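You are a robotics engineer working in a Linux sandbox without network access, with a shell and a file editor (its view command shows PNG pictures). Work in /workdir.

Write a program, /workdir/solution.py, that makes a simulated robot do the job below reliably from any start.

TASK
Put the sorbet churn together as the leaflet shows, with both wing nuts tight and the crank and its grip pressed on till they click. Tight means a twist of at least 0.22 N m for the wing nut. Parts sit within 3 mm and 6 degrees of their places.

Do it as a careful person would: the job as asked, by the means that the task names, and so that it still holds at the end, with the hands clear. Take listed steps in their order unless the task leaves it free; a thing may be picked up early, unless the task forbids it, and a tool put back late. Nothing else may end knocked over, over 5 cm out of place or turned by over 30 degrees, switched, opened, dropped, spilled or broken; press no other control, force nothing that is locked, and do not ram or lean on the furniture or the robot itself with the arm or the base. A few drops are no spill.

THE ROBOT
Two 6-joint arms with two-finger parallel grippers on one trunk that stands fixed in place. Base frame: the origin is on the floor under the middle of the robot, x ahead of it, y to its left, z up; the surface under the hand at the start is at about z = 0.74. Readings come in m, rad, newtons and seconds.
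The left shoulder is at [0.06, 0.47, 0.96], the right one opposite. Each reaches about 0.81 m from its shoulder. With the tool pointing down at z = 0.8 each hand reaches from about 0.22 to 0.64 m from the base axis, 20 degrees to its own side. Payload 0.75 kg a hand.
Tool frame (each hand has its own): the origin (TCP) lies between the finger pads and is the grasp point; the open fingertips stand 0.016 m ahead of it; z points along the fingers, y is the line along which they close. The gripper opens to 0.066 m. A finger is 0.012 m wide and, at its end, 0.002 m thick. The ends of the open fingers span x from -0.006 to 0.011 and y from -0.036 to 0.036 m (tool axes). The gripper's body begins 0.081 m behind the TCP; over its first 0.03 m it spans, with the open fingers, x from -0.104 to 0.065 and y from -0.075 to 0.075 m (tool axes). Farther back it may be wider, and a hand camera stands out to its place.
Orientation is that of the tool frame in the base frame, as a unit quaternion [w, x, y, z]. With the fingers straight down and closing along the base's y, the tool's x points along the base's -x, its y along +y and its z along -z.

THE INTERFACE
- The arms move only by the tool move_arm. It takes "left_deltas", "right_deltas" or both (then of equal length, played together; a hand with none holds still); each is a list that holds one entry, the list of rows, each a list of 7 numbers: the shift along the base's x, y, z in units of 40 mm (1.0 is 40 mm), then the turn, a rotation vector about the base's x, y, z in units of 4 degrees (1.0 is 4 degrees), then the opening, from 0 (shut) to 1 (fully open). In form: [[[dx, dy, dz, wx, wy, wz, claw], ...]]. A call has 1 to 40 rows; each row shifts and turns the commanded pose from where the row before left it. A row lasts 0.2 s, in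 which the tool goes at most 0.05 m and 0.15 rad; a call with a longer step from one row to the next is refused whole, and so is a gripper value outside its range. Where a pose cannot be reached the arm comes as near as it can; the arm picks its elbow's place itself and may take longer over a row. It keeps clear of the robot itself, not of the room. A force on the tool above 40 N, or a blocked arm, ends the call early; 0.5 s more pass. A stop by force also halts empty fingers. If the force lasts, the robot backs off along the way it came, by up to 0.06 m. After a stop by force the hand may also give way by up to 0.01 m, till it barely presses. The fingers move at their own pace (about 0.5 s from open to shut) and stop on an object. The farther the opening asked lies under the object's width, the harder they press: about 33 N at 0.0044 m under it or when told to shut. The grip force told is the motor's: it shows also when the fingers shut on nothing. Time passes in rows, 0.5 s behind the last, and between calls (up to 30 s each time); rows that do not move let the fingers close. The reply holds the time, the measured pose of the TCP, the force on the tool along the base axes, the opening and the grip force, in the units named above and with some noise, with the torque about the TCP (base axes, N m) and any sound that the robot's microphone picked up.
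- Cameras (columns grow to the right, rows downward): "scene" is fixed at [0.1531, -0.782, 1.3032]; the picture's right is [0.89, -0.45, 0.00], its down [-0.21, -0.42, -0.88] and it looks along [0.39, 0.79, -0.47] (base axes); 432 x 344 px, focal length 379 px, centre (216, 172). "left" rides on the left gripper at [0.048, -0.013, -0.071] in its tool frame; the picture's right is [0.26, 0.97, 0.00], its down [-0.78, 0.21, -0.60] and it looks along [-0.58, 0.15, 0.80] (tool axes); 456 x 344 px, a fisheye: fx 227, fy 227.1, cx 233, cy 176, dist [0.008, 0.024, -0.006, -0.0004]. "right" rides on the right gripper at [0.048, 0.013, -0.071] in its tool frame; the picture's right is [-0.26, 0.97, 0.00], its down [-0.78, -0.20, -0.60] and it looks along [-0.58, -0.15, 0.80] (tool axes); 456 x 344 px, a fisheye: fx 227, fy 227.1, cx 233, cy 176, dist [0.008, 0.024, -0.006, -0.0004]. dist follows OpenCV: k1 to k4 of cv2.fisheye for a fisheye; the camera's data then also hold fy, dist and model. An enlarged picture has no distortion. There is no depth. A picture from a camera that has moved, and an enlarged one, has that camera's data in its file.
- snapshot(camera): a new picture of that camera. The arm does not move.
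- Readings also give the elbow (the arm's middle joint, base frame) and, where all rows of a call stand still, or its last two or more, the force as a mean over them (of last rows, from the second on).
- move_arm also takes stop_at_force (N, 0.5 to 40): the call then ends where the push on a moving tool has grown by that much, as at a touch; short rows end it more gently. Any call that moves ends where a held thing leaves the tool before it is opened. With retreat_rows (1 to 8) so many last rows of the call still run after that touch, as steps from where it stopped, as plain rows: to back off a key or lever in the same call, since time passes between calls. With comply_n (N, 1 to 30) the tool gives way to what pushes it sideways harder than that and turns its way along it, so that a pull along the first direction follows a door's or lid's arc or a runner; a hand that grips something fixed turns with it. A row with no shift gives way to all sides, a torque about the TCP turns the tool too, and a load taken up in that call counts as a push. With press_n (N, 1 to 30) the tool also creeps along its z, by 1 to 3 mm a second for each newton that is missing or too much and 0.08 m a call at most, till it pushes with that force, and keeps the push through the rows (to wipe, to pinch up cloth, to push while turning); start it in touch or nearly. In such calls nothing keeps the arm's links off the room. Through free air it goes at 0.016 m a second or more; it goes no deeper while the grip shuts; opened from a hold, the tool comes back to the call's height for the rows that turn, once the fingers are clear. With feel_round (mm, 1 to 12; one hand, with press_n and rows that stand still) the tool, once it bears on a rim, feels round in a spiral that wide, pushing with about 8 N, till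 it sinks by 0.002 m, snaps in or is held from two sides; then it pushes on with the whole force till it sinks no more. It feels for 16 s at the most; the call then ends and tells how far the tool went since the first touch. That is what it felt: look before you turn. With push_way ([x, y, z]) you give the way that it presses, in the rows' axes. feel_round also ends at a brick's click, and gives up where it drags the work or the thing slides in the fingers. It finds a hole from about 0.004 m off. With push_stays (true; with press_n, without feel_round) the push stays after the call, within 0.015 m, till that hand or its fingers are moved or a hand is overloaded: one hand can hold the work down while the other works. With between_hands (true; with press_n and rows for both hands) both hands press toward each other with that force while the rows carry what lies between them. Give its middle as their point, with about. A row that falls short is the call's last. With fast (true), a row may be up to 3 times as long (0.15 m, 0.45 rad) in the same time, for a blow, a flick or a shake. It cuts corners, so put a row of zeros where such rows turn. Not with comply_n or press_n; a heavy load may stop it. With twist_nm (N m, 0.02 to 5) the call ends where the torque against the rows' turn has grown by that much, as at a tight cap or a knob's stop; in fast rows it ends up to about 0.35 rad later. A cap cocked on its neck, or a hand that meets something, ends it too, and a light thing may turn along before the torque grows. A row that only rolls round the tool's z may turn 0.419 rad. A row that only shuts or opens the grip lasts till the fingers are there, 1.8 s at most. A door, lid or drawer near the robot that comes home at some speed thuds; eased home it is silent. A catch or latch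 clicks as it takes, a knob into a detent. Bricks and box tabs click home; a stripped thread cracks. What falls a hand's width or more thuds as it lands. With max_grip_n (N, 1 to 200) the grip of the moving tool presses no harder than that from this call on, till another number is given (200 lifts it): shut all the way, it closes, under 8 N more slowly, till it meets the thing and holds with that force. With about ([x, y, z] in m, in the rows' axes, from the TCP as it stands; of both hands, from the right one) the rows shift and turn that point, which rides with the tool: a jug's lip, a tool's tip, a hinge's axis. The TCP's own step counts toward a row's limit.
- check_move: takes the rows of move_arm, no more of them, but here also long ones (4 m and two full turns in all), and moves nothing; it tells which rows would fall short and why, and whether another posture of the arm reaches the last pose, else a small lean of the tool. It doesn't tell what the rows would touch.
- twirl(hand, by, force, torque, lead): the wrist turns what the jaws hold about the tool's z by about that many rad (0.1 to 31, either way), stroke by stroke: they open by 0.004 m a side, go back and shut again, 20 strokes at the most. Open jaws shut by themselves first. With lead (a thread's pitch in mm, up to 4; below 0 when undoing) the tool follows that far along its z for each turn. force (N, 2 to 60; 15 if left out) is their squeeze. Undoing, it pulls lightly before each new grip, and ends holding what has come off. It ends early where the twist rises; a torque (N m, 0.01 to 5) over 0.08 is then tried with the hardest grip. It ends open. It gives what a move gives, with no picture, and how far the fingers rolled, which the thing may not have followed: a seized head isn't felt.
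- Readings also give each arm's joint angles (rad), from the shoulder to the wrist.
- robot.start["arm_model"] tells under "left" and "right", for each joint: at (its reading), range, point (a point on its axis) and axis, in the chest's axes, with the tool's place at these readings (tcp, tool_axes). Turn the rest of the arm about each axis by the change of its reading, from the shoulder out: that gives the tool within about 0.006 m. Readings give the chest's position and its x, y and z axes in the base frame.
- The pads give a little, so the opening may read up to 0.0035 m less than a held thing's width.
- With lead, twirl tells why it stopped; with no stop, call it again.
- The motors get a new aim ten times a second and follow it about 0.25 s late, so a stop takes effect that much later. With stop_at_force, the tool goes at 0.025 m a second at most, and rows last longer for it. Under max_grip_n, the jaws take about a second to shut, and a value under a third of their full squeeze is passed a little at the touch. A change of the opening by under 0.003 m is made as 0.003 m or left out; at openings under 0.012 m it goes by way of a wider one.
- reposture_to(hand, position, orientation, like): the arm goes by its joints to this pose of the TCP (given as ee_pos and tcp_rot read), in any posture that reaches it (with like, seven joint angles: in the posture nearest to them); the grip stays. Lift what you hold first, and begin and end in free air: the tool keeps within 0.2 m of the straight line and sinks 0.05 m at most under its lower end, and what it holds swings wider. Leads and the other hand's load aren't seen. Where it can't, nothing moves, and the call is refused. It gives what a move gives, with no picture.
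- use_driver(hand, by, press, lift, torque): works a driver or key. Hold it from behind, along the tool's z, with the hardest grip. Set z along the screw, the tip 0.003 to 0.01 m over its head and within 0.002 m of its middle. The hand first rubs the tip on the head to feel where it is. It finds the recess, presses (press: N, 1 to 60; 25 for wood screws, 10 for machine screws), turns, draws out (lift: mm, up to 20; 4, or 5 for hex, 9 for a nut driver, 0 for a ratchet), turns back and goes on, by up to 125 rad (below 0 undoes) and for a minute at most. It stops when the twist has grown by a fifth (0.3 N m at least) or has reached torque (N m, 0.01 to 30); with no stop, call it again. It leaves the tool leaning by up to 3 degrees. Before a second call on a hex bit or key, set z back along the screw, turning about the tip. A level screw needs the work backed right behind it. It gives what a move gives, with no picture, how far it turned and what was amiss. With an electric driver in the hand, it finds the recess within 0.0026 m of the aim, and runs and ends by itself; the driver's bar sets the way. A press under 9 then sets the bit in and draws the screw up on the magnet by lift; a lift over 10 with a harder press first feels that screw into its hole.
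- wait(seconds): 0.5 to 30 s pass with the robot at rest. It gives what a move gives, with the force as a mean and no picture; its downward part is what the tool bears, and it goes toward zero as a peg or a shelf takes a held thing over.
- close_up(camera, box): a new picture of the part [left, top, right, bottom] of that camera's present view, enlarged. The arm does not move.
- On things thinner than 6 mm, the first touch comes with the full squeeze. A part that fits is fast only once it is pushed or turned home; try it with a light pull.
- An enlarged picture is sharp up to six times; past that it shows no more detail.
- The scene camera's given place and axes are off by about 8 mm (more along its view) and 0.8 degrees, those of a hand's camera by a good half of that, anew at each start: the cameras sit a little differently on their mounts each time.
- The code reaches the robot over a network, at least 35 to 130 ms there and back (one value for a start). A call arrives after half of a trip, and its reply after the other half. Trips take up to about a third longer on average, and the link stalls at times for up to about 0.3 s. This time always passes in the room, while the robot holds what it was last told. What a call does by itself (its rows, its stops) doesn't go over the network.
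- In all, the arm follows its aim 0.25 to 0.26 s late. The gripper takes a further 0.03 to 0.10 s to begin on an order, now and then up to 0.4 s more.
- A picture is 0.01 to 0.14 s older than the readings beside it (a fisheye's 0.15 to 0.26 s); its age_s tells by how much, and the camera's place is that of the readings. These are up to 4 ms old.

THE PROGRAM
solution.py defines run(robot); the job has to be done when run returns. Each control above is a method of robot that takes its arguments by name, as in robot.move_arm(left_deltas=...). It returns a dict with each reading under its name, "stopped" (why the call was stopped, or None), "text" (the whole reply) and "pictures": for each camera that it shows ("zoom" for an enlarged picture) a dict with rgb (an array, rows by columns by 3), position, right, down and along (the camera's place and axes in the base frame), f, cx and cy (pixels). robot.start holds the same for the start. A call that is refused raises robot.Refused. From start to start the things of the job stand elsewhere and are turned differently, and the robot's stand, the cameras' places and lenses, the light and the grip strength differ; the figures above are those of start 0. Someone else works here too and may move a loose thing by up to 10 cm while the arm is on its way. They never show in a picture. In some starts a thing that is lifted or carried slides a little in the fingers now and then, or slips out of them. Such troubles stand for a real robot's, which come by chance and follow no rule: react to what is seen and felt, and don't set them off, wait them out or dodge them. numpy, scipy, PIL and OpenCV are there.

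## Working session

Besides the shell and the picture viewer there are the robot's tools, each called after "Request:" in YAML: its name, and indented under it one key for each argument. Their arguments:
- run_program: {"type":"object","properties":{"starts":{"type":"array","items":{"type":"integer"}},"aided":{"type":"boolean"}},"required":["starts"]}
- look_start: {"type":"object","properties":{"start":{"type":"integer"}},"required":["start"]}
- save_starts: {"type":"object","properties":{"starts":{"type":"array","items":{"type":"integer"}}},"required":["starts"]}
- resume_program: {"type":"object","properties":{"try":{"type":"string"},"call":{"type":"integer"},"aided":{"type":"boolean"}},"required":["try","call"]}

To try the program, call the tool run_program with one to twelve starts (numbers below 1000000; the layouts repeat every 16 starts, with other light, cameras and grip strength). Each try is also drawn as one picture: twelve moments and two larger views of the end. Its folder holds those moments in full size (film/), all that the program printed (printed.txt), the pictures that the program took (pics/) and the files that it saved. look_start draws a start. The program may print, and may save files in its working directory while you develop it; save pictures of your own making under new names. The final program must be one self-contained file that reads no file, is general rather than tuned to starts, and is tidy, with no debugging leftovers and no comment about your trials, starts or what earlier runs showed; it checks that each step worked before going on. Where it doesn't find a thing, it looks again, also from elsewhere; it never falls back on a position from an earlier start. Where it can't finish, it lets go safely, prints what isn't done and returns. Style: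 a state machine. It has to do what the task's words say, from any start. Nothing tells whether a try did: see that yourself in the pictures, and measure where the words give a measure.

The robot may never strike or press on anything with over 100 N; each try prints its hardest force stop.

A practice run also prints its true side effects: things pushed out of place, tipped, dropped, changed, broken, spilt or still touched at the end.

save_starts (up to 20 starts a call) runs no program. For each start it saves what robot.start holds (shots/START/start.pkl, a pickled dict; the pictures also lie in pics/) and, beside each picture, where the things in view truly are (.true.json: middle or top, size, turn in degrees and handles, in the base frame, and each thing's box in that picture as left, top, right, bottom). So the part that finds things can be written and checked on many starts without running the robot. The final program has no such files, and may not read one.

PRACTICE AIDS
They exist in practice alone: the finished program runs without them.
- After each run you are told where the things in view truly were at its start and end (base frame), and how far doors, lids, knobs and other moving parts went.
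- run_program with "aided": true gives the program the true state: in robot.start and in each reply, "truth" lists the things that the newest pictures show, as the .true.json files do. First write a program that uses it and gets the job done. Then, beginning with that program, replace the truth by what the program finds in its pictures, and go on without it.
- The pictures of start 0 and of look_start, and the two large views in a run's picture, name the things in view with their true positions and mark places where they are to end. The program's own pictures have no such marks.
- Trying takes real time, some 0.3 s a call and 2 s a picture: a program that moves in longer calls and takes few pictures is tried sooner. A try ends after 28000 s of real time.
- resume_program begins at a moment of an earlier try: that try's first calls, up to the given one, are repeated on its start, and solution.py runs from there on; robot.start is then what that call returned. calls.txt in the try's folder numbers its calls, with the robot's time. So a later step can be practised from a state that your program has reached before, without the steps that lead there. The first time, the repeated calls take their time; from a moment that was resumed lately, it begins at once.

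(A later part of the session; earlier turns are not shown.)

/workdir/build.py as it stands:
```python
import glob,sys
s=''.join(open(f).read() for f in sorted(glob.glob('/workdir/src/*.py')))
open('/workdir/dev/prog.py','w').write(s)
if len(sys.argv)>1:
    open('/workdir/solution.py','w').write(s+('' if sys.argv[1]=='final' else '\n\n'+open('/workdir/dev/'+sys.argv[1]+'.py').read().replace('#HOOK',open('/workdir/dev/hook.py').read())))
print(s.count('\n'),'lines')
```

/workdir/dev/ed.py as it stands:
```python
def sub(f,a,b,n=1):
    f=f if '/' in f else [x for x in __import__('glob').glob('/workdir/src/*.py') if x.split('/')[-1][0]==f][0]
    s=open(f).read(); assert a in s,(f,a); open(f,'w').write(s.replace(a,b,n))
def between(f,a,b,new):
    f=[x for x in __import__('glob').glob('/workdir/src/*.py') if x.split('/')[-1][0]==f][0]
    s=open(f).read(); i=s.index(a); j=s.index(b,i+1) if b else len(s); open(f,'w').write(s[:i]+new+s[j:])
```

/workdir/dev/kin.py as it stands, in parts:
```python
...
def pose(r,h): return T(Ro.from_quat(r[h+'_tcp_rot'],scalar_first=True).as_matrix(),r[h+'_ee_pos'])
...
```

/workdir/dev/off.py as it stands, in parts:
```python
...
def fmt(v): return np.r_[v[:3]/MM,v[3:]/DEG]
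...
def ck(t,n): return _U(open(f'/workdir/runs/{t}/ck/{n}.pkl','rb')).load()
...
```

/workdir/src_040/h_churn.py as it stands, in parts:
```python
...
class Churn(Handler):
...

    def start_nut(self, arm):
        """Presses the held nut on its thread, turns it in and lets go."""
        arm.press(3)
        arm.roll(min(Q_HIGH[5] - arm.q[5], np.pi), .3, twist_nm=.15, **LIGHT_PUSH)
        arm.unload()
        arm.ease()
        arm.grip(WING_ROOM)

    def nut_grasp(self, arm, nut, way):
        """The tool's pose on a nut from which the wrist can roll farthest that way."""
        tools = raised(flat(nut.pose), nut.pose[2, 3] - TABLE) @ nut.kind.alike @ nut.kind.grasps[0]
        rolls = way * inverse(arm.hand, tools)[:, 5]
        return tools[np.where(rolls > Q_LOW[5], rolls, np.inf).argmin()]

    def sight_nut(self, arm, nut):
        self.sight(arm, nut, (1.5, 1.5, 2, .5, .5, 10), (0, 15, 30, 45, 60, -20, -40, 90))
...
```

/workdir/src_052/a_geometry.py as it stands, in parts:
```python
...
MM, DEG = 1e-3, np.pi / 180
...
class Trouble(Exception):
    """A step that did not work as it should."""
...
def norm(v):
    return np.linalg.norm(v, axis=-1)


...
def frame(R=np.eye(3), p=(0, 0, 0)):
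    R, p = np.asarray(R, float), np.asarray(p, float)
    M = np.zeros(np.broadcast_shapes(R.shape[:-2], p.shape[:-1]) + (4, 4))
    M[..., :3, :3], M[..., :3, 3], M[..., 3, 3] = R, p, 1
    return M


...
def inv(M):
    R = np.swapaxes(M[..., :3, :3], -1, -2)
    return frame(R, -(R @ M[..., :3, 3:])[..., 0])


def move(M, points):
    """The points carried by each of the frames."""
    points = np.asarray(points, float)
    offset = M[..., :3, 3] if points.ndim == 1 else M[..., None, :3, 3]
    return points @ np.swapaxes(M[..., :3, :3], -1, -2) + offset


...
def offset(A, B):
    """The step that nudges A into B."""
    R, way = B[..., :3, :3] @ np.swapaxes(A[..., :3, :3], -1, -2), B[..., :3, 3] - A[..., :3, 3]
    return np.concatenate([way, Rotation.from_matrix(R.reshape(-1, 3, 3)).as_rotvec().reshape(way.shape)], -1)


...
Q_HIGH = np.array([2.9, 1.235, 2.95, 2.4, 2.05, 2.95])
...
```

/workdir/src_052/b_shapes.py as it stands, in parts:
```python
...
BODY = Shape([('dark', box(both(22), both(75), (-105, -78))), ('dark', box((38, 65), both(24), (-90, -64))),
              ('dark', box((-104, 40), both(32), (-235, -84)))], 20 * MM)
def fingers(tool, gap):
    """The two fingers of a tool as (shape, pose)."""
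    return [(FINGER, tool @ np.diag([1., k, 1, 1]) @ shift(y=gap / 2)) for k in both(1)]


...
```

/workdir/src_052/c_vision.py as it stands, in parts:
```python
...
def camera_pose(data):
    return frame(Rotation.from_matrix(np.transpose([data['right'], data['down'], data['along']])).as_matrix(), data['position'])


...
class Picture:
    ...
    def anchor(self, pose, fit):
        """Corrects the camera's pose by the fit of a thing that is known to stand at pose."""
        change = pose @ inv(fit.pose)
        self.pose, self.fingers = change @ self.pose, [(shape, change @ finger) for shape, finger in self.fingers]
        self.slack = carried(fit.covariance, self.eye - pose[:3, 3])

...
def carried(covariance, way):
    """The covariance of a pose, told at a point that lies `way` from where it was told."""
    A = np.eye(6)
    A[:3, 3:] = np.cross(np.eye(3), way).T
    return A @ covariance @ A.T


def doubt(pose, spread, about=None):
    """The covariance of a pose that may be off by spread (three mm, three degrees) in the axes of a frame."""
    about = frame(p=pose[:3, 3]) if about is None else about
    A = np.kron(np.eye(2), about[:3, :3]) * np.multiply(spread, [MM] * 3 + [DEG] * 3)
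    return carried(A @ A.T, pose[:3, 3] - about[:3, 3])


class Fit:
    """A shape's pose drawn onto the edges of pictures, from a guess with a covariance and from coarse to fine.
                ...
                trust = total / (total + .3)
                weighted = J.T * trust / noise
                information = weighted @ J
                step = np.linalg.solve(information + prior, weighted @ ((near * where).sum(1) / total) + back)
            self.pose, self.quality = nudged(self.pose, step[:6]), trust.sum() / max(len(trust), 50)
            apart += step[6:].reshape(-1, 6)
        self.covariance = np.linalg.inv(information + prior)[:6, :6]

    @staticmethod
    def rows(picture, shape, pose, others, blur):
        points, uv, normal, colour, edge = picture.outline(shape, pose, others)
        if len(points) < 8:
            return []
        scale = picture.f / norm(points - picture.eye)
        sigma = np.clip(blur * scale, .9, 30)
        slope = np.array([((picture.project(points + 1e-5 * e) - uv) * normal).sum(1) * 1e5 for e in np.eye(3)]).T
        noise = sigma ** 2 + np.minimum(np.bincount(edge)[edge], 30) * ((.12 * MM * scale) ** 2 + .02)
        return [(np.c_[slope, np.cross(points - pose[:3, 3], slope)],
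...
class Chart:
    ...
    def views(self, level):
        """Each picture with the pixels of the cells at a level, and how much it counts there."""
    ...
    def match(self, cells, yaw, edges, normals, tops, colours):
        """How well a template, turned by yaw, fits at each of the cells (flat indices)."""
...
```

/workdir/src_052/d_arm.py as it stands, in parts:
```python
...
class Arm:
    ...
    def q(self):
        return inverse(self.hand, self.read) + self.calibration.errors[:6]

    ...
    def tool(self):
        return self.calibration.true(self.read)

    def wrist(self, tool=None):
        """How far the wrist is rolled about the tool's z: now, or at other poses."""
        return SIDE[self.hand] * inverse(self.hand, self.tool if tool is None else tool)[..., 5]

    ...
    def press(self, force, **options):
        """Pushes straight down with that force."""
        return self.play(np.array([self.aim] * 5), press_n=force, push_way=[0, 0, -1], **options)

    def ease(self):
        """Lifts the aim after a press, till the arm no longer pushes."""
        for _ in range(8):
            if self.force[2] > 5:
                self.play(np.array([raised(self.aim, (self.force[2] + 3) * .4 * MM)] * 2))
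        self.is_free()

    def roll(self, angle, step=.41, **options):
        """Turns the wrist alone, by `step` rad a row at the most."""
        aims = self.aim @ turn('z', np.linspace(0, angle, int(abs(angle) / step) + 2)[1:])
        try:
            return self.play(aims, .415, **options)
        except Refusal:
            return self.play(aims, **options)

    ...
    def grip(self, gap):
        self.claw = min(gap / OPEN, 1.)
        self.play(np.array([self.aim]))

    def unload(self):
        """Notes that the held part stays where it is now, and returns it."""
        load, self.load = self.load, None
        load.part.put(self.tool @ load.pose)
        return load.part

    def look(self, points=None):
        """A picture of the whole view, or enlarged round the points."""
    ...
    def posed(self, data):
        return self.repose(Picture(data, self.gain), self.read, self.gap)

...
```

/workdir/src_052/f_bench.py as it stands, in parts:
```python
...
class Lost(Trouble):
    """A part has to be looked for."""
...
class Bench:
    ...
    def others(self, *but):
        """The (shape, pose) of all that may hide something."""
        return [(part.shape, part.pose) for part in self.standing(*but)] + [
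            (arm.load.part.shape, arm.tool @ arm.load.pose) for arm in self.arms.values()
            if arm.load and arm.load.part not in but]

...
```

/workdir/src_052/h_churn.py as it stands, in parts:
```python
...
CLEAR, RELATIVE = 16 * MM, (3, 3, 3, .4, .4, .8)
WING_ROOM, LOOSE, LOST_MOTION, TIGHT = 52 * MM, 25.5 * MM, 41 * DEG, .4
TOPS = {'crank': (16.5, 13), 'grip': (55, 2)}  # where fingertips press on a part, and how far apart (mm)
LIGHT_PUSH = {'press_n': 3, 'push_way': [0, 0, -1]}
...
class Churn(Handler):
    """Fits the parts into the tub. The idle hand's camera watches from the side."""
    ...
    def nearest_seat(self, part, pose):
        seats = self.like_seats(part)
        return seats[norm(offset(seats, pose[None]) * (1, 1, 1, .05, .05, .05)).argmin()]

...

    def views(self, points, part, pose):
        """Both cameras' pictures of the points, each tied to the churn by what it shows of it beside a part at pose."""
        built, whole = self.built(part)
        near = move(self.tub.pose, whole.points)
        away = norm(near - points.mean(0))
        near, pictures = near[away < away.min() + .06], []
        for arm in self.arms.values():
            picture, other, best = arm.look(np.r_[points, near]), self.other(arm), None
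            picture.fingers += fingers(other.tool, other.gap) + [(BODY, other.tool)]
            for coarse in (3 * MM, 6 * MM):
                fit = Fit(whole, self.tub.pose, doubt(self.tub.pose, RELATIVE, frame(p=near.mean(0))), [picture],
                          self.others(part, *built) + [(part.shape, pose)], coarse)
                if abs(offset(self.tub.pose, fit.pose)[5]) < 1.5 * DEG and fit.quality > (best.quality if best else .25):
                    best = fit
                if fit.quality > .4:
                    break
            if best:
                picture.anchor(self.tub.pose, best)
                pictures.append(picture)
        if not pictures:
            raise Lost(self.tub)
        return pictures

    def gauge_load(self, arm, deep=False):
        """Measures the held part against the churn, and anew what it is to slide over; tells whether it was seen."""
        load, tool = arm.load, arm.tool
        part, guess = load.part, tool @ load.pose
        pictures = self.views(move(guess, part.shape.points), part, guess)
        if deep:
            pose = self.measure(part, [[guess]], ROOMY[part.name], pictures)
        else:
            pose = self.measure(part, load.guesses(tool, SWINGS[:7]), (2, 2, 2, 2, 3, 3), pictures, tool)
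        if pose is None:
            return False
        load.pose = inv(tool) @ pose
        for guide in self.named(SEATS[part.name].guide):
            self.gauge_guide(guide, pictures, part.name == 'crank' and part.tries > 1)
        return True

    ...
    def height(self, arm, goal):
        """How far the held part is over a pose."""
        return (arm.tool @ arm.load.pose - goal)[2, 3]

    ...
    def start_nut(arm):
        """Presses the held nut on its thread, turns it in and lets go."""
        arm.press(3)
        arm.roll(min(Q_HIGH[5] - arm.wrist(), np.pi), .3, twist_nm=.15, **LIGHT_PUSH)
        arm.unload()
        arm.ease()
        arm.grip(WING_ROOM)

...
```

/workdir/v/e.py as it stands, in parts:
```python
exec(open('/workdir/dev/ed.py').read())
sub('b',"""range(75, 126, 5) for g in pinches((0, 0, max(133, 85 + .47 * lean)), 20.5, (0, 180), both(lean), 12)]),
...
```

```bash
cd /workdir && ls -t dev | head -12; grep -n "#6[2-5][0-9]" runs/052_start96/log.txt | cut -c1-220 | head -90
```

```text
prog.py
cfg.py
hook.py
e3.py
packs2.py
packs.py
cl.sh
e6.py
t60.py
t59.py
t58.py
t57.py
1170:#620 t863 move r  n1 d[4.5 0.6 6.2] p[ 483.2 -113.1  903. ] F[4.5, 5.0, -5.7] T-0.01 q-0.13 gap20.4 ['stops so far: 6, the hardest at 40 N']
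1172:#621 t864 move r  n1 d[2.3 0.9 3.9] p[ 484.1 -113.   903.7] F[7.1, 6.5, -5.9] T0.0 q-0.13 gap20.4 ['stops so far: 6, the hardest at 40 N']
1174:#622 t865 move r  n1 d[1.1 1.2 3.1] p[ 484.8 -112.3  904.2] F[9.5, 7.2, -5.7] T-0.06 q-0.13 gap20.4 ['stops so far: 6, the hardest at 40 N']
1176:#623 t866 move r  n1 d[1.7 0.9 4.8] p[ 486.4 -111.6  907.2] F[0.4, 1.8, -9.8] T0.01 q-0.14 gap20.4 ['stops so far: 6, the hardest at 40 N']
1178:#624 t867 move r  n1 d[-2.4 -1.  -2.4] p[ 486.6 -111.7  907.7] F[14.0, 11.7, -6.0] T-0.02 q-0.13 gap20.4 ['stops so far: 6, the hardest at 40 N']
1180:#625 t868 move r  n1 d[-1.  -0.4 -0.9] p[ 485.8 -112.8  907.1] F[14.4, 11.5, -5.8] T0.01 q-0.13 gap20.4 ['stops so far: 6, the hardest at 40 N']
1182:== let_go #625 cpu116
1183:#626 t868 move r  n1 d[0. 0. 0.] p[ 486.1 -112.3  911.3] F[7.5, 6.1, -4.1] T0.03 q-0.13 gap36.3 ['stops so far: 6, the hardest at 40 N']
1184:#627 t870 move r  n6 d[ 0.1  0.2 57.3] p[ 486.1 -111.1  965.3] F[2.3, 1.7, -7.0] T-0.03 q-0.13 gap36.3 ['stops so far: 6, the hardest at 40 N']
1186:#628 t871 move r  n1 d[0. 0. 0.] p[ 486.1 -111.   966.3] F[7.6, 5.1, -2.6] T-0.02 q-0.12 gap66.0 ['stops so far: 6, the hardest at 40 N']
1187:== check #628 cpu116
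1188:#629 t876 move l  n19 d[ 202.8 -518.4  -36.7] p[ 391.   167.  1108.8] F[-7.7, 4.2, -2.3] T-0.2 q-0.21 gap66.0 ['stops so far: 6, the hardest at 40 N']
1189:#630 t880 move r  n14 d[-18.2 -36.7  73.9] p[ 471.8 -145.9 1043. ] F[3.1, 2.4, -5.3] T-0.1 q1.16 gap66.0 ['stops so far: 6, the hardest at 40 N']
1190:#631 t881 wait r {'seconds': 0.5} n1 d[0 0 0] p[ 471.6 -146.2 1043.6] F[7.5, 5.2, -2.2] T-0.08 q1.16 gap66.0 ['stops so far: 6, the hardest at 40 N']
1191:  fit413 #632 whole q0.54 d[-0.2  2.2  3.5  0.2  0.3  0.2] sd[0.3 0.3 0.2 0.1 0.1 0.1] at[ 417.2 -106.1  743.5] y131.7
1192:#633 t882 wait r {'seconds': 0.5} n1 d[0 0 0] p[ 471.5 -146.3 1044.1] F[7.7, 4.6, -1.4] T-0.12 q1.16 gap66.0 ['stops so far: 6, the hardest at 40 N']
1193:  fit414 #634 whole q0.53 d[1.2 1.8 0.2 0.3 0.  0.4] sd[0.2 0.3 0.2 0.1 0.1 0.1] at[ 418.6 -106.4  740.3] y132.0
1194:  fit415 #634 pack q0.50 d[ 0.5  0.2 -5.3 -0.  -0.   0.4] sd[0.1 0.2 0.2 0.  0.  0.2] at[ 486.7 -111.   757.5] y-2.7
1195:  fit416 #634 pack q0.51 d[ 1.4  1.3 -0.6 -0.  -0.   0.3] sd[0.1 0.2 0.2 0.  0.  0.2] at[ 486.7 -111.1  757.4] y-2.8
1197:== choose #634 cpu117
1198:== adjust #634 cpu117
1199:#635 t887 move l  n19 d[-203.7  519.6   35.5] p[ 190.4  685.7 1148.4] F[6.2, 7.5, 5.7] T-0.05 q0.02 gap66.0 ['stops so far: 6, the hardest at 40 N']
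1200:#636 t891 move r  n14 d[  0.1  23.2 -89.5] p[ 470.  -124.3  956.4] F[13.1, 10.6, 0.8] T-0.04 q-0.11 gap36.0 ['stops so far: 6, the hardest at 40 N']
1201:#637 t892 wait r {'seconds': 0.5} n1 d[0 0 0] p[ 469.9 -124.3  956.5] F[12.9, 10.3, -0.1] T-0.03 q-0.11 gap36.0 ['stops so far: 6, the hardest at 40 N']
1202:  fit417 #638 pack q0.34 d[1.1 3.2 1.4 0.6 0.  0.8] sd[0.4 0.5 0.3 0.2 0.2 0.2] at[ 487.8 -107.9  758.8] y-2.0
1203:#639 t893 move r  n2 d[ 18.4  12.7 -35.4] p[ 484.8 -111.1  930.1] F[-11.6, -8.0, -1.8] T0.0 q-0.15 gap36.0 ['stops so far: 6, the hardest at 40 N']
1205:#640 t894 move r  n1 d[ 1.1 -0.3 -8.6] p[ 488.  -110.5  926.4] F[0.5, 1.4, 4.9] T0.02 q-0.15 gap36.0 ['stops so far: 6, the hardest at 40 N']
1207:#641 t895 move r  n1 d[ -2.7   1.1 -14. ] p[ 486.9 -112.2  913.1] F[0.9, 0.3, 4.4] T0.02 q-0.15 gap36.0 ['stops so far: 6, the hardest at 40 N']
1209:#642 t896 move r  n1 d[-0.2  1.4 -7.7] p[ 486.6 -110.9  904.1] F[-0.9, 0.3, 3.1] T0.0 q-0.16 gap36.0 ['stops so far: 6, the hardest at 40 N']
1211:#643 t896 move r  n1 d[0. 0. 0.] p[ 487.1 -110.4  903.8] F[0.2, -1.2, 6.2] T0.05 q-0.16 gap20.4 ['stops so far: 6, the hardest at 40 N']
1212:#644 t897 move r  n1 d[ 2.6  1.9 37.3] p[ 484.7 -109.9  916.2] F[3.9, 1.9, -10.3] T-0.03 q-0.15 gap20.4 ['stops so far: 6, the hardest at 40 N']
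1214:#645 t898 move r  n1 d[ 1.5 -3.9 -6.6] p[ 487.2 -112.2  914.4] F[11.4, 9.4, -5.7] T0.03 q-0.15 gap20.4 ['stops so far: 6, the hardest at 40 N']
1216:#646 t899 move r  n1 d[ -3.9   0.5 -27.5] p[ 484.4 -111.9  904.4] F[0.5, 0.5, 1.9] T0.0 q-0.14 gap20.4 ['stops so far: 6, the hardest at 40 N']
1218:#647 t900 move r  n1 d[3.3 0.6 8. ] p[ 484.3 -112.1  904.9] F[-8.5, -6.9, -4.5] T-0.05 q-0.14 gap20.4 ['stops so far: 6, the hardest at 40 N']
1220:#648 t901 move r  n1 d[1.4 0.9 5.5] p[ 485.9 -111.2  908. ] F[-6.0, -5.6, -4.7] T-0.07 q-0.14 gap20.4 ['stops so far: 6, the hardest at 40 N']
1222:== let_go #648 cpu117
1223:#649 t902 move r  n1 d[0. 0. 0.] p[ 487.3 -110.5  910.2] F[-5.3, -3.8, -3.8] T0.03 q-0.14 gap36.3 ['stops so far: 6, the hardest at 40 N']
1224:#650 t904 move r  n6 d[-0.2 -0.  67.3] p[ 489.7 -109.1  968.2] F[2.0, 2.7, -6.5] T-0.02 q-0.13 gap36.3 ['stops so far: 6, the hardest at 40 N']
1226:#651 t904 move r  n1 d[0. 0. 0.] p[ 489.6 -109.1  969.9] F[8.0, 7.2, -1.8] T0.0 q-0.13 gap66.0 ['stops so far: 6, the hardest at 40 N']
1227:== check #651 cpu117
1228:#652 t909 move l  n19 d[ 204.5 -517.9  -36.6] p[ 391.5  169.9 1106.7] F[-11.6, 5.6, -4.8] T-0.18 q-0.22 gap66.0 ['stops so far: 6, the hardest at 40 N']
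1229:#653 t912 move r  n11 d[-17.  -33.2  50.6] p[ 473.3 -140.2 1036.8] F[-13.5, -7.9, -5.9] T-0.09 q0.77 gap66.0 ['stops so far: 6, the hardest at 40 N']
1230:#654 t913 wait r {'seconds': 0.5} n1 d[0 0 0] p[ 473.8 -140.7 1036.9] F[-12.2, -6.8, -4.9] T-0.12 q0.77 gap66.0 ['stops so far: 6, the hardest at 40 N']
1231:  fit418 #655 whole q0.54 d[ 0.1  1.6  3.6 -0.   0.4  0.2] sd[0.2 0.2 0.2 0.1 0.1 0. ] at[ 417.5 -106.7  743.7] y131.7
1232:#656 t915 wait r {'seconds': 0.5} n1 d[0 0 0] p[ 473.8 -140.7 1036.9] F[-10.9, -6.3, -4.4] T-0.07 q0.77 gap66.0 ['stops so far: 6, the hardest at 40 N']
1233:  fit419 #657 whole q0.52 d[1.1 1.5 0.9 0.2 0.  0.4] sd[0.2 0.3 0.2 0.1 0.1 0.1] at[ 418.4 -106.7  740.9] y131.9
1234:  fit420 #657 pack q0.51 d[-0.9 -2.3 -5.2 -0.  -0.  -0.6] sd[0.1 0.2 0.2 0.  0.  0.2] at[ 485.7 -111.6  757.8] y-3.4
1235:  fit421 #657 pack q0.50 d[ 0.4  0.8 -0.3 -0.  -0.  -0.6] sd[0.1 0.2 0.2 0.  0.  0.2] at[ 485.7 -111.6  757.7] y-3.4
1237:== choose #657 cpu119
1238:== choose #657 cpu119
1239:== pick dasher left cost3.6 lean1/90 [685.  397.7]->[ 417.5 -107.6] #657 cpu119
1240:#658 t919 move l  n13 d[ 119.5  233.4 -299.4] p[509.7 398.5 813. ] F[2.9, -1.2, 3.4] T0.07 q0.20 gap29.1 ['stops so far: 6, the hardest at 40 N']
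1241:#659 t920 wait r {'seconds': 0.5} n1 d[0 0 0] p[ 474.  -140.7 1036.8] F[-8.9, -4.5, -2.5] T-0.08 q0.77 gap66.0 ['stops so far: 6, the hardest at 40 N']
```

```bash
cd /workdir && grep -n "fit63[0-9]\|fit64[0-9]\|fit65[0-3]\|^== insert\|^== screw" runs/052_start96/log.txt | cut -c1-200 | tail -32; cat > dev/t61.py <<'E'
import re,glob,numpy as np
# how often is the best anchor of a picture in a given quality band, by the state in which it is taken
import collections
bands=collections.Counter(); rows=[]
for f in sorted(glob.glob('/workdir/runs/05[12]_*/log.txt')):
    st='';per=collections.OrderedDict();part=''
    for l in open(f):
        if l.startswith('== '):
            w=l.split();st=w[1]
            if st=='pick': part=w[2]
        m=re.match(r'\s+fit(\d+) #(\d+) whole q([\d.]+) d\[(.*?)\] sd\[(.*?)\]',l)
        if m and st in('insert','check','click'):
            per.setdefault((int(m[2]),st,part),[]).append((float(m[3]),int(m[1]),np.array(m[4].split(),float),np.array(m[5].split(),float)))
    for (n,st,part),v in per.items():
        b=max(v,key=lambda x:x[0])
        bands[part,min(int(b[0]*20)/20,.4)]+=1
        if b[0]<=.27: rows.append((f[14:25],n,st,part,[(x[0],x[1]) for x in v],b[2],b[3]))
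for k in sorted(bands): print(k,bands[k])
for r in rows: print(*r)
E
python3 dev/t61.py
```

```text
947:== insert #490 cpu101
1093:== insert #576 cpu111
1308:== insert #675 cpu123
1496:== insert #734 cpu138
1579:== insert #774 cpu144
1676:== insert #826 cpu152
1721:  fit630 #851 bush q0.63 d[-0.5  0.9 -0.4 -0.4 -0.1  0. ] sd[0.3 0.3 0.2 0.7 0.7 3. ] at[ 417.1 -105.9  914.2] y-3.3
1722:  fit631 #851 bush q0.62 d[-0.1  0.8  0.4 -0.7 -0.2 -0. ] sd[0.3 0.3 0.2 0.7 0.7 3. ] at[ 417.1 -106.1  914.2] y-3.4
1729:  fit632 #854 nut q0.53 d[ 1.7  0.5  0.7 -0.   0.1  1. ] sd[0.2 0.2 0.6 0.4 0.4 0.2] at[ 377.8 -323.1  740.7] y74.7
1744:  fit633 #863 nut q0.58 d[ 0.1 -0.5  1.2  0.5  0.4 -0.6] sd[0.2 0.3 0.4 0.6 0.5 0.2] at[ 378.7 -322.5  797.2] y74.0
1745:== insert #863 cpu160
1750:  fit634 #868 whole q0.25 d[ 2.   2.2  2.5 -0.1  0.1 -0. ] sd[0.4 0.3 0.3 0.1 0.2 0.1] at[ 419.4 -106.1  742.6] y131.5
1751:  fit635 #868 whole q0.23 d[ 1.9  2.7  2.1 -0.1  0.2 -0.2] sd[0.4 0.3 0.3 0.1 0.2 0.1] at[ 419.3 -105.5  742.1] y131.3
1752:  fit636 #869 whole q0.41 d[ 2.7 -0.3 -5.5  0.4  0.1  0.5] sd[0.4 0.9 0.5 0.1 0.1 0.1] at[ 420.1 -108.5  734.5] y132.0
1753:  fit637 #869 nut q0.51 d[-3.3 -1.5 -0.2 -0.8  0.  -0. ] sd[0.7 1.6 0.8 0.7 1.1 0.6] at[ 490.7 -191.   944.9] y86.5
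1759:  fit638 #873 whole q0.26 d[ 2.4  2.6  1.7  0.1 -0.1  0.1] sd[0.4 0.4 0.4 0.1 0.2 0.1] at[ 419.8 -105.6  741.7] y131.7
1760:  fit639 #873 whole q0.23 d[ 2.3  2.8  1.5 -0.1  0.1 -0.3] sd[0.4 0.3 0.3 0.1 0.1 0.1] at[ 419.7 -105.5  741.5] y131.3
1761:  fit640 #874 whole q0.41 d[ 2.5  0.3 -5.6  0.4  0.2  0.5] sd[0.4 0.9 0.5 0.1 0.1 0.1] at[ 419.9 -108.   734.5] y132.0
1762:  fit641 #874 nut q0.55 d[-0.1 -1.7 -5.4  0.1  1.3 -0.3] sd[0.2 0.2 0.2 0.5 0.5 0.2] at[ 491.7 -192.7  940.9] y86.6
1776:  fit642 #882 whole q0.22 d[ 1.3  3.2  2.  -0.1  0.4 -0.5] sd[0.4 0.3 0.3 0.1 0.2 0.1] at[ 418.7 -105.1  742. ] y131.0
1777:  fit643 #882 whole q0.22 d[ 0.8  4.8  2.1  0.4  0.6 -0.3] sd[0.4 0.3 0.3 0.1 0.1 0.1] at[ 418.2 -103.4  742.1] y131.2
1778:  fit644 #883 whole q0.43 d[ 2.4 -0.1 -6.1  0.4  0.2  0.5] sd[0.4 0.8 0.5 0.1 0.1 0.1] at[ 419.7 -108.3  733.9] y132.0
1779:  fit645 #883 nut q0.47 d[ 1.6 -2.1  4.   0.1 -1.5  0. ] sd[0.7 1.6 0.8 0.7 1.1 0.6] at[ 493.2 -191.7  946.9] y86.5
1780:  fit646 #883 nut q0.47 d[ 1.7 -3.7  3.8 -4.3 -1.1  0.1] sd[0.7 1.6 0.8 0.7 1.1 0.6] at[ 493.4 -192.2  946.5] y86.8
1781:  fit647 #883 nut q0.46 d[ 1.1 -1.1  4.   3.1 -0.6  0.2] sd[0.7 1.6 0.8 0.7 1.2 0.6] at[ 492.7 -191.8  947.3] y86.4
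1782:  fit648 #883 nut q0.49 d[ 2.1 -5.5  3.4 -8.8 -0.9  0.1] sd[0.6 1.6 0.8 0.6 0.9 0.5] at[ 493.8 -192.9  946. ] y87.1
1783:  fit649 #883 nut q0.44 d[ 0.8  0.5  4.   7.5 -0.7 -0. ] sd[0.7 1.6 0.8 0.7 1.3 0.6] at[ 492.3 -191.4  947.7] y86.0
1784:  fit650 #883 nut q0.36 d[ 1.5 -4.4  4.  -7.7  0.9  1.2] sd[0.6 1.7 0.8 0.9 1.  0.6] at[ 493.3 -190.6  946.5] y88.1
1785:  fit651 #883 nut q0.43 d[ 0.5  2.1  4.  11.9 -0.5  0.3] sd[0.7 1.6 0.8 0.7 1.3 0.6] at[ 492.  -190.8  948.2] y86.2
1796:== screw #888 cpu168
1802:  fit652 #894 nut q0.20 d[-1.   2.1  1.8 -0.  -0.1 -1.9] sd[0.1 0.3 0.8 0.5 0.4 0.4] at[ 494.3 -177.4  938.5] y-95.1
1803:  fit653 #894 nut q0.16 d[ -1.2  -2.8  -0.7   0.1   0.2 -17.1] sd[0.1 0.5 1.  0.5 0.4 0.4] at[ 494.  -182.2  936. ] y-95.2
('bridge', 0.3) 1
('bridge', 0.4) 261
('bush', 0.35) 4
('bush', 0.4) 152
('can', 0.4) 214
('crank', 0.3) 1
('crank', 0.35) 7
('crank', 0.4) 184
('dasher', 0.0) 9
('dasher', 0.05) 5
('dasher', 0.1) 3
('dasher', 0.15) 3
('dasher', 0.2) 1
('dasher', 0.3) 4
('dasher', 0.4) 157
('grip', 0.25) 1
('grip', 0.3) 2
('grip', 0.35) 16
('grip', 0.4) 145
('lid', 0.4) 156
('nut', 0.2) 1
('nut', 0.25) 6
('nut', 0.3) 17
('nut', 0.35) 38
('nut', 0.4) 168
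('pack', 0.35) 5
('pack', 0.4) 957
051_start76 655 insert dasher [(0.0, 459), (0.0, 460)] [0. 0. 0. 0. 0. 0.] [3.1 3.1 3.  0.4 0.4 0.8]
051_start76 659 insert dasher [(0.0, 465), (0.0, 466)] [0. 0. 0. 0. 0. 0.] [3.1 3.1 3.  0.4 0.4 0.8]
051_start76 690 insert dasher [(0.0, 516), (0.0, 517)] [-0.8 -0.7  0.2  0.  -0.  -0.1] [2.6 2.8 2.9 0.4 0.4 0.8]
051_start76 694 insert dasher [(0.09, 522), (0.07, 523)] [-1.5 -1.7  0.8 -0.  -0.  -0.3] [1.8 2.4 2.2 0.4 0.4 0.7]
051_start76 700 insert dasher [(0.06, 546), (0.07, 547)] [-1.7 -1.  -0.4  0.  -0.  -0.3] [1.9 2.5 2.  0.4 0.4 0.7]
051_start77 675 insert dasher [(0.07, 625), (0.08, 626)] [ 0.2  0.2 -0.2  0.   0.   0. ] [2.  2.5 2.  0.4 0.4 0.7]
051_start79 548 insert dasher [(0.22, 462), (0.22, 463)] [ 2.1  0.8  0.4  0.  -0.   0. ] [1.8 1.8 2.3 0.4 0.4 0.7]
051_start84 760 insert dasher [(0.17, 656), (0.13, 657)] [-1.2 -0.3 -0.6 -0.   0.1 -0.1] [2.  2.5 1.7 0.4 0.4 0.7]
051_start85 966 insert nut [(0.27, 742), (0.26, 743)] [ 1.6  1.4 -0.1  0.2 -0.1  0.1] [0.4 0.2 0.3 0.1 0.1 0.1]
051_start86 566 insert dasher [(0.14, 475), (0.14, 476)] [ 0.5 -0.6 -0.2  0.   0.1 -0. ] [1.9 2.5 1.7 0.4 0.4 0.7]
051_start86 576 insert dasher [(0.09, 499), (0.09, 500)] [ 0.  -1.5  1.5 -0.  -0.  -0.2] [1.8 2.3 2.  0.4 0.4 0.7]
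051_start86 581 insert dasher [(0.18, 505), (0.19, 506)] [ 0.3 -1.5  1.7 -0.  -0.  -0.1] [1.8 2.3 1.9 0.4 0.4 0.7]
052_start88 509 insert dasher [(0.12, 464), (0.12, 465)] [-3.5 -1.2 -0.5  0.  -0.  -0.4] [1.8 2.3 2.3 0.4 0.4 0.7]
052_start88 515 insert dasher [(0.08, 470), (0.08, 471)] [ 0.4  0.5 -0.3 -0.   0.   0.1] [1.9 2.4 2.5 0.4 0.4 0.7]
052_start88 526 insert dasher [(0.16, 476), (0.16, 477)] [-1.1  0.8 -0.6  0.   0.   0. ] [1.7 1.9 1.9 0.4 0.4 0.7]
052_start93 592 insert dasher [(0.0, 421), (0.0, 422)] [ 0.2 -1.1  1.  -0.  -0.  -0.1] [1.8 2.3 2.2 0.4 0.4 0.7]
052_start93 599 insert dasher [(0.0, 445), (0.0, 446)] [-0.3  0.1 -0.2  0.  -0.  -0. ] [2.  2.5 2.  0.4 0.4 0.7]
052_start93 609 insert dasher [(0.12, 451), (0.12, 452)] [ 0.4 -0.7  0.7  0.  -0.  -0. ] [1.9 2.4 1.8 0.4 0.4 0.7]
052_start95 664 insert dasher [(0.0, 558), (0.0, 559)] [ 0.  0.  0.  0. -0. -0.] [3.1 3.1 3.  0.4 0.4 0.8]
052_start96 868 insert nut [(0.25, 634), (0.23, 635)] [ 2.   2.2  2.5 -0.1  0.1 -0. ] [0.4 0.3 0.3 0.1 0.2 0.1]
052_start96 873 insert nut [(0.26, 638), (0.23, 639)] [ 2.4  2.6  1.7  0.1 -0.1  0.1] [0.4 0.4 0.4 0.1 0.2 0.1]
052_start96 882 insert nut [(0.22, 642), (0.22, 643)] [ 1.3  3.2  2.  -0.1  0.4 -0.5] [0.4 0.3 0.3 0.1 0.2 0.1]
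052_start99 570 insert dasher [(0.0, 551), (0.0, 552)] [0. 0. 0. 0. 0. 0.] [3.1 3.1 3.  0.4 0.4 0.8]
052_start99 574 insert dasher [(0.0, 557), (0.0, 558)] [0. 0. 0. 0. 0. 0.] [3.1 3.1 3.  0.4 0.4 0.8]
052_start99 580 insert dasher [(0.0, 563), (0.0, 564)] [-0.8 -0.7  0.2  0.  -0.  -0.2] [2.4 2.7 2.8 0.4 0.4 0.7]
```

```bash
cd /workdir; grep -n "^== \|TROUBLE\|fit4[5-9][0-9]\|fit5[0-6][0-9]" runs/051_start76/log.txt | awk -F: '$1>1200 && $1<1560' | cut -c1-170 | sed -n '1,140p' | grep -v "dasher q0.[0-2]" | head -100; ls runs/051_start76/pics | sed -n '150,175p'; grep -n "class Calibration" -A22 src/*.py | cut -c1-170
```

```text
1215:== insert #636 cpu137
1256:  fit458 #653 whole q0.51 d[-0.6 -2.3 -2.5 -0.3 -0.2 -0.1] sd[0.3 0.5 0.4 0.1 0.1 0.1] at[ 367.7 -101.5  736.3] y136.5
1258:  fit459 #655 whole q0.00 d[0. 0. 0. 0. 0. 0.] sd[3.1 3.1 3.  0.4 0.4 0.8] at[368.2 -99.2 738.8] y136.6
1259:  fit460 #655 whole q0.00 d[0. 0. 0. 0. 0. 0.] sd[3.1 3.1 3.  0.4 0.4 0.8] at[368.2 -99.2 738.8] y136.6
1260:  fit461 #655 dasher q0.43 d[ 1.1  2.   0.1  0.2 -0.2  0.1] sd[0.3 0.7 0.5 0.3 0.2 0.4] at[369.3 -96.  899.7] y16.4
1261:  fit462 #655 dasher q0.43 d[ 1.3  2.3 -0.   0.2 -0.2 10.3] sd[0.3 0.6 0.5 0.3 0.2 0.5] at[369.5 -95.6 899.6] y15.6
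1262:  fit463 #655 dasher q0.45 d[  0.9   1.6   0.2   0.1  -0.1 -10.1] sd[0.3 0.6 0.5 0.3 0.2 0.4] at[369.1 -96.3 899.9] y17.2
1265:  fit464 #657 whole q0.51 d[-0.8 -2.4 -2.7 -0.4 -0.1 -0.1] sd[0.4 0.5 0.4 0.1 0.1 0.1] at[ 367.4 -101.6  736.1] y136.5
1267:  fit465 #659 whole q0.00 d[0. 0. 0. 0. 0. 0.] sd[3.1 3.1 3.  0.4 0.4 0.8] at[368.2 -99.2 738.8] y136.6
1268:  fit466 #659 whole q0.00 d[0. 0. 0. 0. 0. 0.] sd[3.1 3.1 3.  0.4 0.4 0.8] at[368.2 -99.2 738.8] y136.6
1269:  fit467 #659 dasher q0.48 d[-1.2  0.6 -0.8 -0.1  0.  -0.5] sd[0.3 0.6 0.5 0.3 0.2 0.4] at[367.6 -97.5 893.4] y16.4
1270:  fit468 #659 dasher q0.47 d[-1.   1.7 -1.4 -0.1  0.1  9.9] sd[0.3 0.6 0.5 0.3 0.2 0.4] at[367.8 -96.5 892.7] y15.8
1271:  fit469 #659 dasher q0.48 d[ -1.4  -0.3  -0.2  -0.   -0.  -10.8] sd[0.2 0.6 0.5 0.3 0.2 0.4] at[367.5 -98.4 894. ] y17.0
1312:  TROUBLE insert the dasher does not go in
1313:== recover #682 cpu143
1328:  fit479 #686 dasher q0.31 d[ 0.3  4.4  5.6  0.1 -2.  -4.2] sd[0.2 0.3 0.2 0.2 0.1 0.2] at[ 381.7 -128.9  940.2] y14.5
1329:  fit480 #686 dasher q0.31 d[-1.2  4.1  5.6 -0.1  0.5  5.8] sd[0.2 0.3 0.2 0.2 0.1 0.2] at[ 380.2 -129.3  940.2] y13.7
1364:== insert #686 cpu146
1366:  fit515 #688 whole q0.51 d[-1.7 -2.4 -4.  -0.4  0.  -0.1] sd[0.4 0.5 0.4 0.1 0.2 0.2] at[ 366.5 -101.6  734.9] y136.6
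1368:  fit516 #690 whole q0.00 d[-0.8 -0.7  0.2  0.  -0.  -0.1] sd[2.6 2.8 2.9 0.4 0.4 0.8] at[367.4 -99.9 739.1] y136.5
1369:  fit517 #690 whole q0.00 d[-0.3 -0.3  0.1  0.  -0.  -0.1] sd[2.9 3.  3.  0.4 0.4 0.8] at[367.9 -99.5 738.9] y136.6
1370:  fit518 #690 dasher q0.43 d[ 1.1 -1.7  5.9 -1.   0.2 -3.8] sd[0.3 0.7 0.5 0.4 0.2 0.5] at[367.1 -99.9 916.2] y12.7
1371:  fit519 #690 dasher q0.42 d[ 1.4 -0.2  5.2 -0.8  0.3  6. ] sd[0.3 0.7 0.5 0.4 0.2 0.5] at[367.4 -98.3 915.6] y11.5
1372:  fit520 #690 dasher q0.42 d[  0.4  -4.    6.6  -1.7   0.4 -12.9] sd[0.3 0.7 0.5 0.4 0.2 0.5] at[ 366.4 -102.1  916.9] y14.6
1375:  fit521 #692 whole q0.49 d[-1.7 -2.4 -3.9 -0.3 -0.  -0. ] sd[0.4 0.5 0.4 0.1 0.1 0.1] at[ 366.5 -101.6  735. ] y136.6
1377:  fit522 #694 whole q0.09 d[-1.5 -1.7  0.8 -0.  -0.  -0.3] sd[1.8 2.4 2.2 0.4 0.4 0.7] at[ 366.7 -100.9  739.6] y136.3
1378:  fit523 #694 whole q0.07 d[-1.5 -1.7  0.8 -0.  -0.  -0.3] sd[1.8 2.4 2.2 0.4 0.4 0.7] at[ 366.7 -100.9  739.6] y136.3
1379:  fit524 #694 dasher q0.42 d[-1.3  1.8 -1.4  0.2  0.2 -0.9] sd[0.3 0.7 0.5 0.3 0.2 0.5] at[366.1 -96.5 898.8] y15.4
1380:  fit525 #694 dasher q0.42 d[-1.1  2.1 -1.6  0.2  0.2  9.3] sd[0.3 0.7 0.5 0.3 0.2 0.5] at[366.2 -96.3 898.6] y14.6
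1381:  fit526 #694 dasher q0.42 d[ -1.3   1.7  -1.3   0.3   0.1 -11.3] sd[0.3 0.7 0.5 0.3 0.2 0.4] at[366.1 -96.7 898.9] y16.0
1382:  fit527 #694 dasher q0.42 d[-3.4 16.3 -1.9  5.   0.9 -0.9] sd[0.3 0.7 0.5 0.3 0.2 0.5] at[366.1 -96.4 898.6] y15.4
1383:  fit528 #694 dasher q0.35 d[-2.2 11.6  0.6  4.6  0.7  5.7] sd[0.3 0.7 0.5 0.4 0.2 0.6] at[ 367.3 -101.1  901.1] y10.9
1384:  fit529 #694 dasher q0.30 d[-3.6  4.9 -0.2  1.6  1.3  4.7] sd[0.3 0.8 0.5 0.4 0.2 0.4] at[ 365.9 -107.8  900.3] y32.0
1385:  fit530 #694 dasher q0.41 d[  0.9 -12.6  -2.2  -4.6  -0.5  -1. ] sd[0.3 0.7 0.5 0.3 0.2 0.4] at[366.1 -96.7 898.9] y15.4
1386:  fit531 #694 dasher q0.41 d[  1.  -12.4  -2.4  -4.5  -1.    9.3] sd[0.3 0.7 0.5 0.3 0.2 0.5] at[366.2 -96.4 898.8] y14.6
1387:  fit532 #694 dasher q0.42 d[  0.8 -12.7  -2.2  -4.6  -0.1 -11.3] sd[0.3 0.7 0.5 0.3 0.2 0.4] at[366.  -96.7 899. ] y16.0
1406:  fit545 #698 whole q0.49 d[-1.6 -2.7 -3.9 -0.4 -0.  -0.1] sd[0.4 0.5 0.4 0.1 0.1 0.1] at[ 366.6 -101.9  734.9] y136.5
1408:  fit546 #700 whole q0.06 d[-1.9 -0.8 -0.6  0.  -0.  -0.3] sd[1.9 2.5 2.  0.4 0.4 0.7] at[ 366.3 -100.   738.3] y136.3
1409:  fit547 #700 whole q0.07 d[-1.7 -1.  -0.4  0.  -0.  -0.3] sd[1.9 2.5 2.  0.4 0.4 0.7] at[ 366.5 -100.2  738.4] y136.3
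1410:  fit548 #700 dasher q0.45 d[ 1.4 -0.2 -0.2  0.2 -0.3 -0.3] sd[0.3 0.7 0.5 0.3 0.2 0.4] at[370.2 -98.9 895.2] y16.7
1411:  fit549 #700 dasher q0.45 d[ 1.4  0.  -0.4  0.1 -0.3 10. ] sd[0.3 0.7 0.5 0.3 0.2 0.4] at[370.2 -98.6 895. ] y16.0
1412:  fit550 #700 dasher q0.46 d[  1.3  -0.5  -0.1   0.4  -0.3 -10.5] sd[0.3 0.7 0.5 0.3 0.2 0.4] at[370.1 -99.1 895.3] y17.4
1451:  TROUBLE insert the dasher does not go in
1452:== recover #722 cpu150
1460:  fit555 #725 dasher q0.38 d[-5.  -4.8  6.4  0.1  0.6 -0.8] sd[0.3 0.9 0.1 0.5 0.2 0.7] at[ 368.4 -113.3  933.3] y3.2
1465:  fit560 #725 dasher q0.46 d[-6.5  4.7  5.7  3.2  0.5 -4.3] sd[0.3 0.8 0.1 0.4 0.1 0.4] at[ 368.9 -118.2  933.8] y10.5
1466:  fit561 #725 dasher q0.35 d[-5.7 12.5  4.9  5.6  0.  -5.9] sd[0.3 0.9 0.1 0.5 0.2 0.6] at[ 369.7 -110.5  933. ] y-2.1
1467:  fit562 #725 dasher q0.30 d[-4.4 -6.3  1.4 -1.  -0.8 -6.7] sd[0.4 1.  0.4 0.6 0.2 0.5] at[ 371.  -129.3  929.5] y19.0
1471:  fit566 #725 dasher q0.41 d[-6.2 12.7  3.3  5.2 -0.1 -4.1] sd[0.4 1.2 0.2 0.6 0.2 0.4] at[ 371.  -124.6  933.9] y10.6
1472:  fit567 #725 dasher q0.40 d[-6.8 14.   3.3  5.2  2.2  6.3] sd[0.4 1.1 0.2 0.6 0.2 0.4] at[ 370.4 -123.3  933.8] y10.1
1473:  fit568 #725 dasher q0.31 d[-6.   8.4 -0.6  4.  -0.7 -7. ] sd[0.4 0.9 0.4 0.6 0.2 0.5] at[ 371.2 -128.9  929.9] y18.5
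1501:== insert #725 cpu153
1209_zoom.png
1218_zoom.json
1218_zoom.png
1226_zoom.json
1226_zoom.png
1236_zoom.json
1236_zoom.png
1247_zoom.json
1247_zoom.png
124_zoom.json
124_zoom.png
1255_zoom.json
1255_zoom.png
1267_zoom.json
1267_zoom.png
1272_right.json
1272_right.png
1273_zoom.json
1273_zoom.png
1277_zoom.json
1277_zoom.png
1285_zoom.json
1285_zoom.png
1288_zoom.json
1288_zoom.png
128_zoom.json
src/c_vision.py:286:class Calibration:
src/c_vision.py-287-    """How an arm's joints and its camera's mount differ from what the robot tells."""
src/c_vision.py-288-    SPREAD = np.r_[np.array([1, 1, 1.2, 2.5, 2.5, 2.5]) * DEG, [3 * MM] * 3, [.5 * DEG] * 3]
src/c_vision.py-289-
src/c_vision.py-290-    def __init__(self, hand, told_mount):
src/c_vision.py-291-        self.hand, self.told_mount = hand, told_mount
src/c_vision.py-292-        self.set(np.zeros(12))
src/c_vision.py-293-
src/c_vision.py-294-    def set(self, errors):
src/c_vision.py-295-        self.errors, self.mount = errors, nudged(self.told_mount, errors[6:])
src/c_vision.py-296-
src/c_vision.py-297-    def true(self, read):
src/c_vision.py-298-        """The true pose of the tool for a pose that is read."""
src/c_vision.py-299-        return forward(self.hand, inverse(self.hand, read) + self.errors[:6])
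src/c_vision.py-300-
src/c_vision.py-301-
src/c_vision.py-302-def calibrate(sightings, tub):
src/c_vision.py-303-    """Sets the arms' errors from each one's views of the tub: (read pose, tub in the camera's frame, whitening)."""
src/c_vision.py-304-    stacked = {arm: [np.array(column) for column in zip(*views)] for arm, views in sightings.items() if views}
src/c_vision.py-305-
src/c_vision.py-306-    def apply(x):
src/c_vision.py-307-        for k, arm in enumerate(stacked):
src/c_vision.py-308-            arm.set(x[3 + 12 * k:15 + 12 * k] * Calibration.SPREAD)
```

```bash
cd /workdir && cat > /tmp/e1.py <<'E'
exec(open('/workdir/dev/ed.py').read())
between('h','    def views(self, points, part, pose):','    def gauge_load(','''    def views(self, points, part, pose):
        """Both cameras' pictures of the points, each tied to the churn by what it shows of it beside a part at pose.

        The camera of a hand that holds the part may show little else; its picture then counts as far as the arm is known.
        """
        built, whole = self.built(part)
        near = move(self.tub.pose, whole.points)
        away = norm(near - points.mean(0))
        near, pictures, tied = near[away < away.min() + .06], [], False
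        spread = doubt(self.tub.pose, RELATIVE, frame(p=near.mean(0)))
        for arm in self.arms.values():
            picture, other, best = arm.look(np.r_[points, near]), self.other(arm), None
            picture.fingers += fingers(other.tool, other.gap) + [(BODY, other.tool)]
            for coarse in (3 * MM, 6 * MM):
                fit = Fit(whole, self.tub.pose, spread, [picture], self.others(part, *built) + [(part.shape, pose)], coarse)
                least = best.quality if best else .15 if arm.load else .25
                if abs(offset(self.tub.pose, fit.pose)[5]) < 1.5 * DEG and fit.quality > least:
                    best = fit
                if fit.quality > .4:
                    break
            picture.slack = carried(spread, picture.eye - self.tub.pose[:3, 3])
            if best:
                picture.anchor(self.tub.pose, best)
                tied = tied or best.quality > .25
            if best or arm.load:
                pictures.append(picture)
        if not tied:
            raise Lost(self.tub)
        return pictures

''')
between('h','    @staticmethod\n    def start_nut(arm):','    @staticmethod\n    def nut_grasp','''    def start_nut(self, arm):
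        """Presses the held nut on its thread and turns it in. The fingers let go only if it has sunk over the stud's end."""
        load, angle = arm.load, min(Q_HIGH[5] - arm.wrist(), np.pi)
        arm.press(3)
        before = arm.wrist()
        arm.roll(angle, .3, twist_nm=.15, **LIGHT_PUSH)
        if self.height(arm, self.nearest_seat(load.part, arm.tool @ load.pose)) > STARTED:
            arm.ease()
            arm.roll(before - arm.wrist(), .3)
            raise Trouble('the nut has missed its stud')
        arm.unload()
        arm.ease()
        arm.grip(WING_ROOM)

''')
sub('h',"WING_ROOM, LOOSE, LOST_MOTION, TIGHT = 52 * MM, 25.5 * MM, 41 * DEG, .4","WING_ROOM, LOOSE, STARTED, LOST_MOTION, TIGHT = 52 * MM, 25.5 * MM, 10.5 * MM, 41 * DEG, .4")
E
python3 /tmp/e1.py; python3 build.py; ls runs/052_start96/pics | grep "^88[0-9]"; cat runs/052_start96/pics/882_zoom.json | head -c 600; echo
cat > dev/t62.py <<'E'
exec(open('/workdir/dev/off.py').read())
import json,re,glob,copy
from PIL import Image
NEW=Churn.views
ns={}; exec(''.join(open(f).read() for f in sorted(glob.glob('/workdir/src_052/*.py'))),ns)
import types
OLD=types.FunctionType(ns['Churn'].views.__code__,globals())
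def load(t,n):
    f=glob.glob(f'/workdir/runs/{t}/pics/{n:03d}_*.json')[0]
    d=json.load(open(f)); d['rgb']=np.array(Image.open(f[:-4]+'png').convert('RGB')); return d
def case(t,calls):
    log=open(f'/workdir/runs/{t}/log.txt').read()
    c=max(int(m) for m in re.findall(r'^== insert #(\d+)',log,re.M) if int(m)<calls[0][0])
    for name,V in(('old',OLD),('new',NEW)):
        job=ck(t,c); ch=job.churn; Churn.views=V
        for pair in calls:
            for arm,n in zip(ch.arms.values(),pair):
                d=load(t,n); arm.read=camera_pose(d)@inv(arm.calibration.told_mount)
                arm.look=(lambda a,d: lambda p=None: a.posed(d))(arm,d)
            ok=ch.gauge_load(job.arm); p=job.arm.tool@job.arm.load.pose
            print(t,name,pair,job.arm.hand,ok,'pos',p[:3,3]/MM,'up',p[:2,2]/DEG,'seat',fmt(offset(ch.nearest_seat(job.part,p),p))[:3],flush=True)
if __name__=='__main__':
    t=sys.argv[1]; case(t,[tuple(map(int,a.split(','))) for a in sys.argv[2:]])
E
(python3 dev/t62.py 052_start96 868,869 873,874 882,883 > /tmp/o1 2>&1 &
python3 dev/t62.py 051_start76 653,655 657,659 > /tmp/o2 2>&1 &
python3 dev/t62.py 051_start76 688,690 692,694 698,700 > /tmp/o3 2>&1 &
wait); cat /tmp/o1 /tmp/o2 /tmp/o3; nproc
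```

```text
2489 lines
882_zoom.json
882_zoom.png
886_zoom.json
886_zoom.png
888_zoom.json
888_zoom.png
{"position": [0.5301, -0.398, 0.8958], "right": [-0.0819, 0.9965, 0.0172], "down": [0.7378, 0.049, 0.6732], "along": [0.67, 0.0679, -0.7392], "f": 931.1, "cx": 200.5, "cy": 383.8, "age_s": 0.221}
Traceback (most recent call last):
  File "/workdir/dev/t62.py", line 23, in <module>
    t=sys.argv[1]; case(t,[tuple(map(int,a.split(','))) for a in sys.argv[2:]])
                   ~~~~^^^^^^^^^^^^^^^^^^^^^^^^^^^^^^^^^^^^^^^^^^^^^^^^^^^^^^^^
  File "/workdir/dev/t62.py", line 18, in case
    d=load(t,n); arm.read=camera_pose(d)@inv(arm.calibration.told_mount)
  File "/workdir/dev/t62.py", line 9, in load
    f=glob.glob(f'/workdir/runs/{t}/pics/{n:03d}_*.json')[0]
      ~~~~~~~~~~~~~~~~~~~~~~~~~~~~~~~~~~~~~~~~~~~~~~~~~~~^^^
IndexError: list index out of range
Traceback (most recent call last):
  File "/workdir/dev/t62.py", line 23, in <module>
    t=sys.argv[1]; case(t,[tuple(map(int,a.split(','))) for a in sys.argv[2:]])
                   ~~~~^^^^^^^^^^^^^^^^^^^^^^^^^^^^^^^^^^^^^^^^^^^^^^^^^^^^^^^^
  File "/workdir/dev/t62.py", line 18, in case
    d=load(t,n); arm.read=camera_pose(d)@inv(arm.calibration.told_mount)
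  File "/workdir/dev/t62.py", line 9, in load
    f=glob.glob(f'/workdir/runs/{t}/pics/{n:03d}_*.json')[0]
      ~~~~~~~~~~~~~~~~~~~~~~~~~~~~~~~~~~~~~~~~~~~~~~~~~~~^^^
IndexError: list index out of range
Traceback (most recent call last):
  File "/workdir/dev/t62.py", line 23, in <module>
    t=sys.argv[1]; case(t,[tuple(map(int,a.split(','))) for a in sys.argv[2:]])
                   ~~~~^^^^^^^^^^^^^^^^^^^^^^^^^^^^^^^^^^^^^^^^^^^^^^^^^^^^^^^^
  File "/workdir/dev/t62.py", line 18, in case
    d=load(t,n); arm.read=camera_pose(d)@inv(arm.calibration.told_mount)
  File "/workdir/dev/t62.py", line 9, in load
    f=glob.glob(f'/workdir/runs/{t}/pics/{n:03d}_*.json')[0]
      ~~~~~~~~~~~~~~~~~~~~~~~~~~~~~~~~~~~~~~~~~~~~~~~~~~~^^^
IndexError: list index out of range
2
```

```bash
cd /workdir && ls runs/052_start96/pics | grep png | sort -n | awk -F_ '$1>840 && $1<900' | tr '\n' ' '; echo; grep -n "close_up\|snapshot" runs/052_start96/calls.txt | awk -F: '$1>850 && $1<900' | cut -c1-140; sed -n 1,5p runs/052_start96/calls.txt | cut -c1-200
```

```text
842_left.png 849_zoom.png 851_left.png 861_zoom.png 863_left.png 868_zoom.png 870_zoom.png 873_zoom.png 882_zoom.png 886_zoom.png 888_zoom.png 891_zoom.png 892_zoom.png 
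851:851 1159.3 s close_up
854:854 1167.4 s close_up
863:863 1175.9 s close_up
868:868 1185.4 s close_up
869:869 1187.0 s close_up
873:873 1190.5 s close_up
874:874 1192.1 s close_up
882:882 1198.9 s close_up
883:883 1200.5 s close_up
894:894 1213.4 s close_up
1 5.0 s move_arm
2 7.0 s move_arm
3 8.2 s wait
4 8.2 s snapshot
5 9.4 s close_up
```

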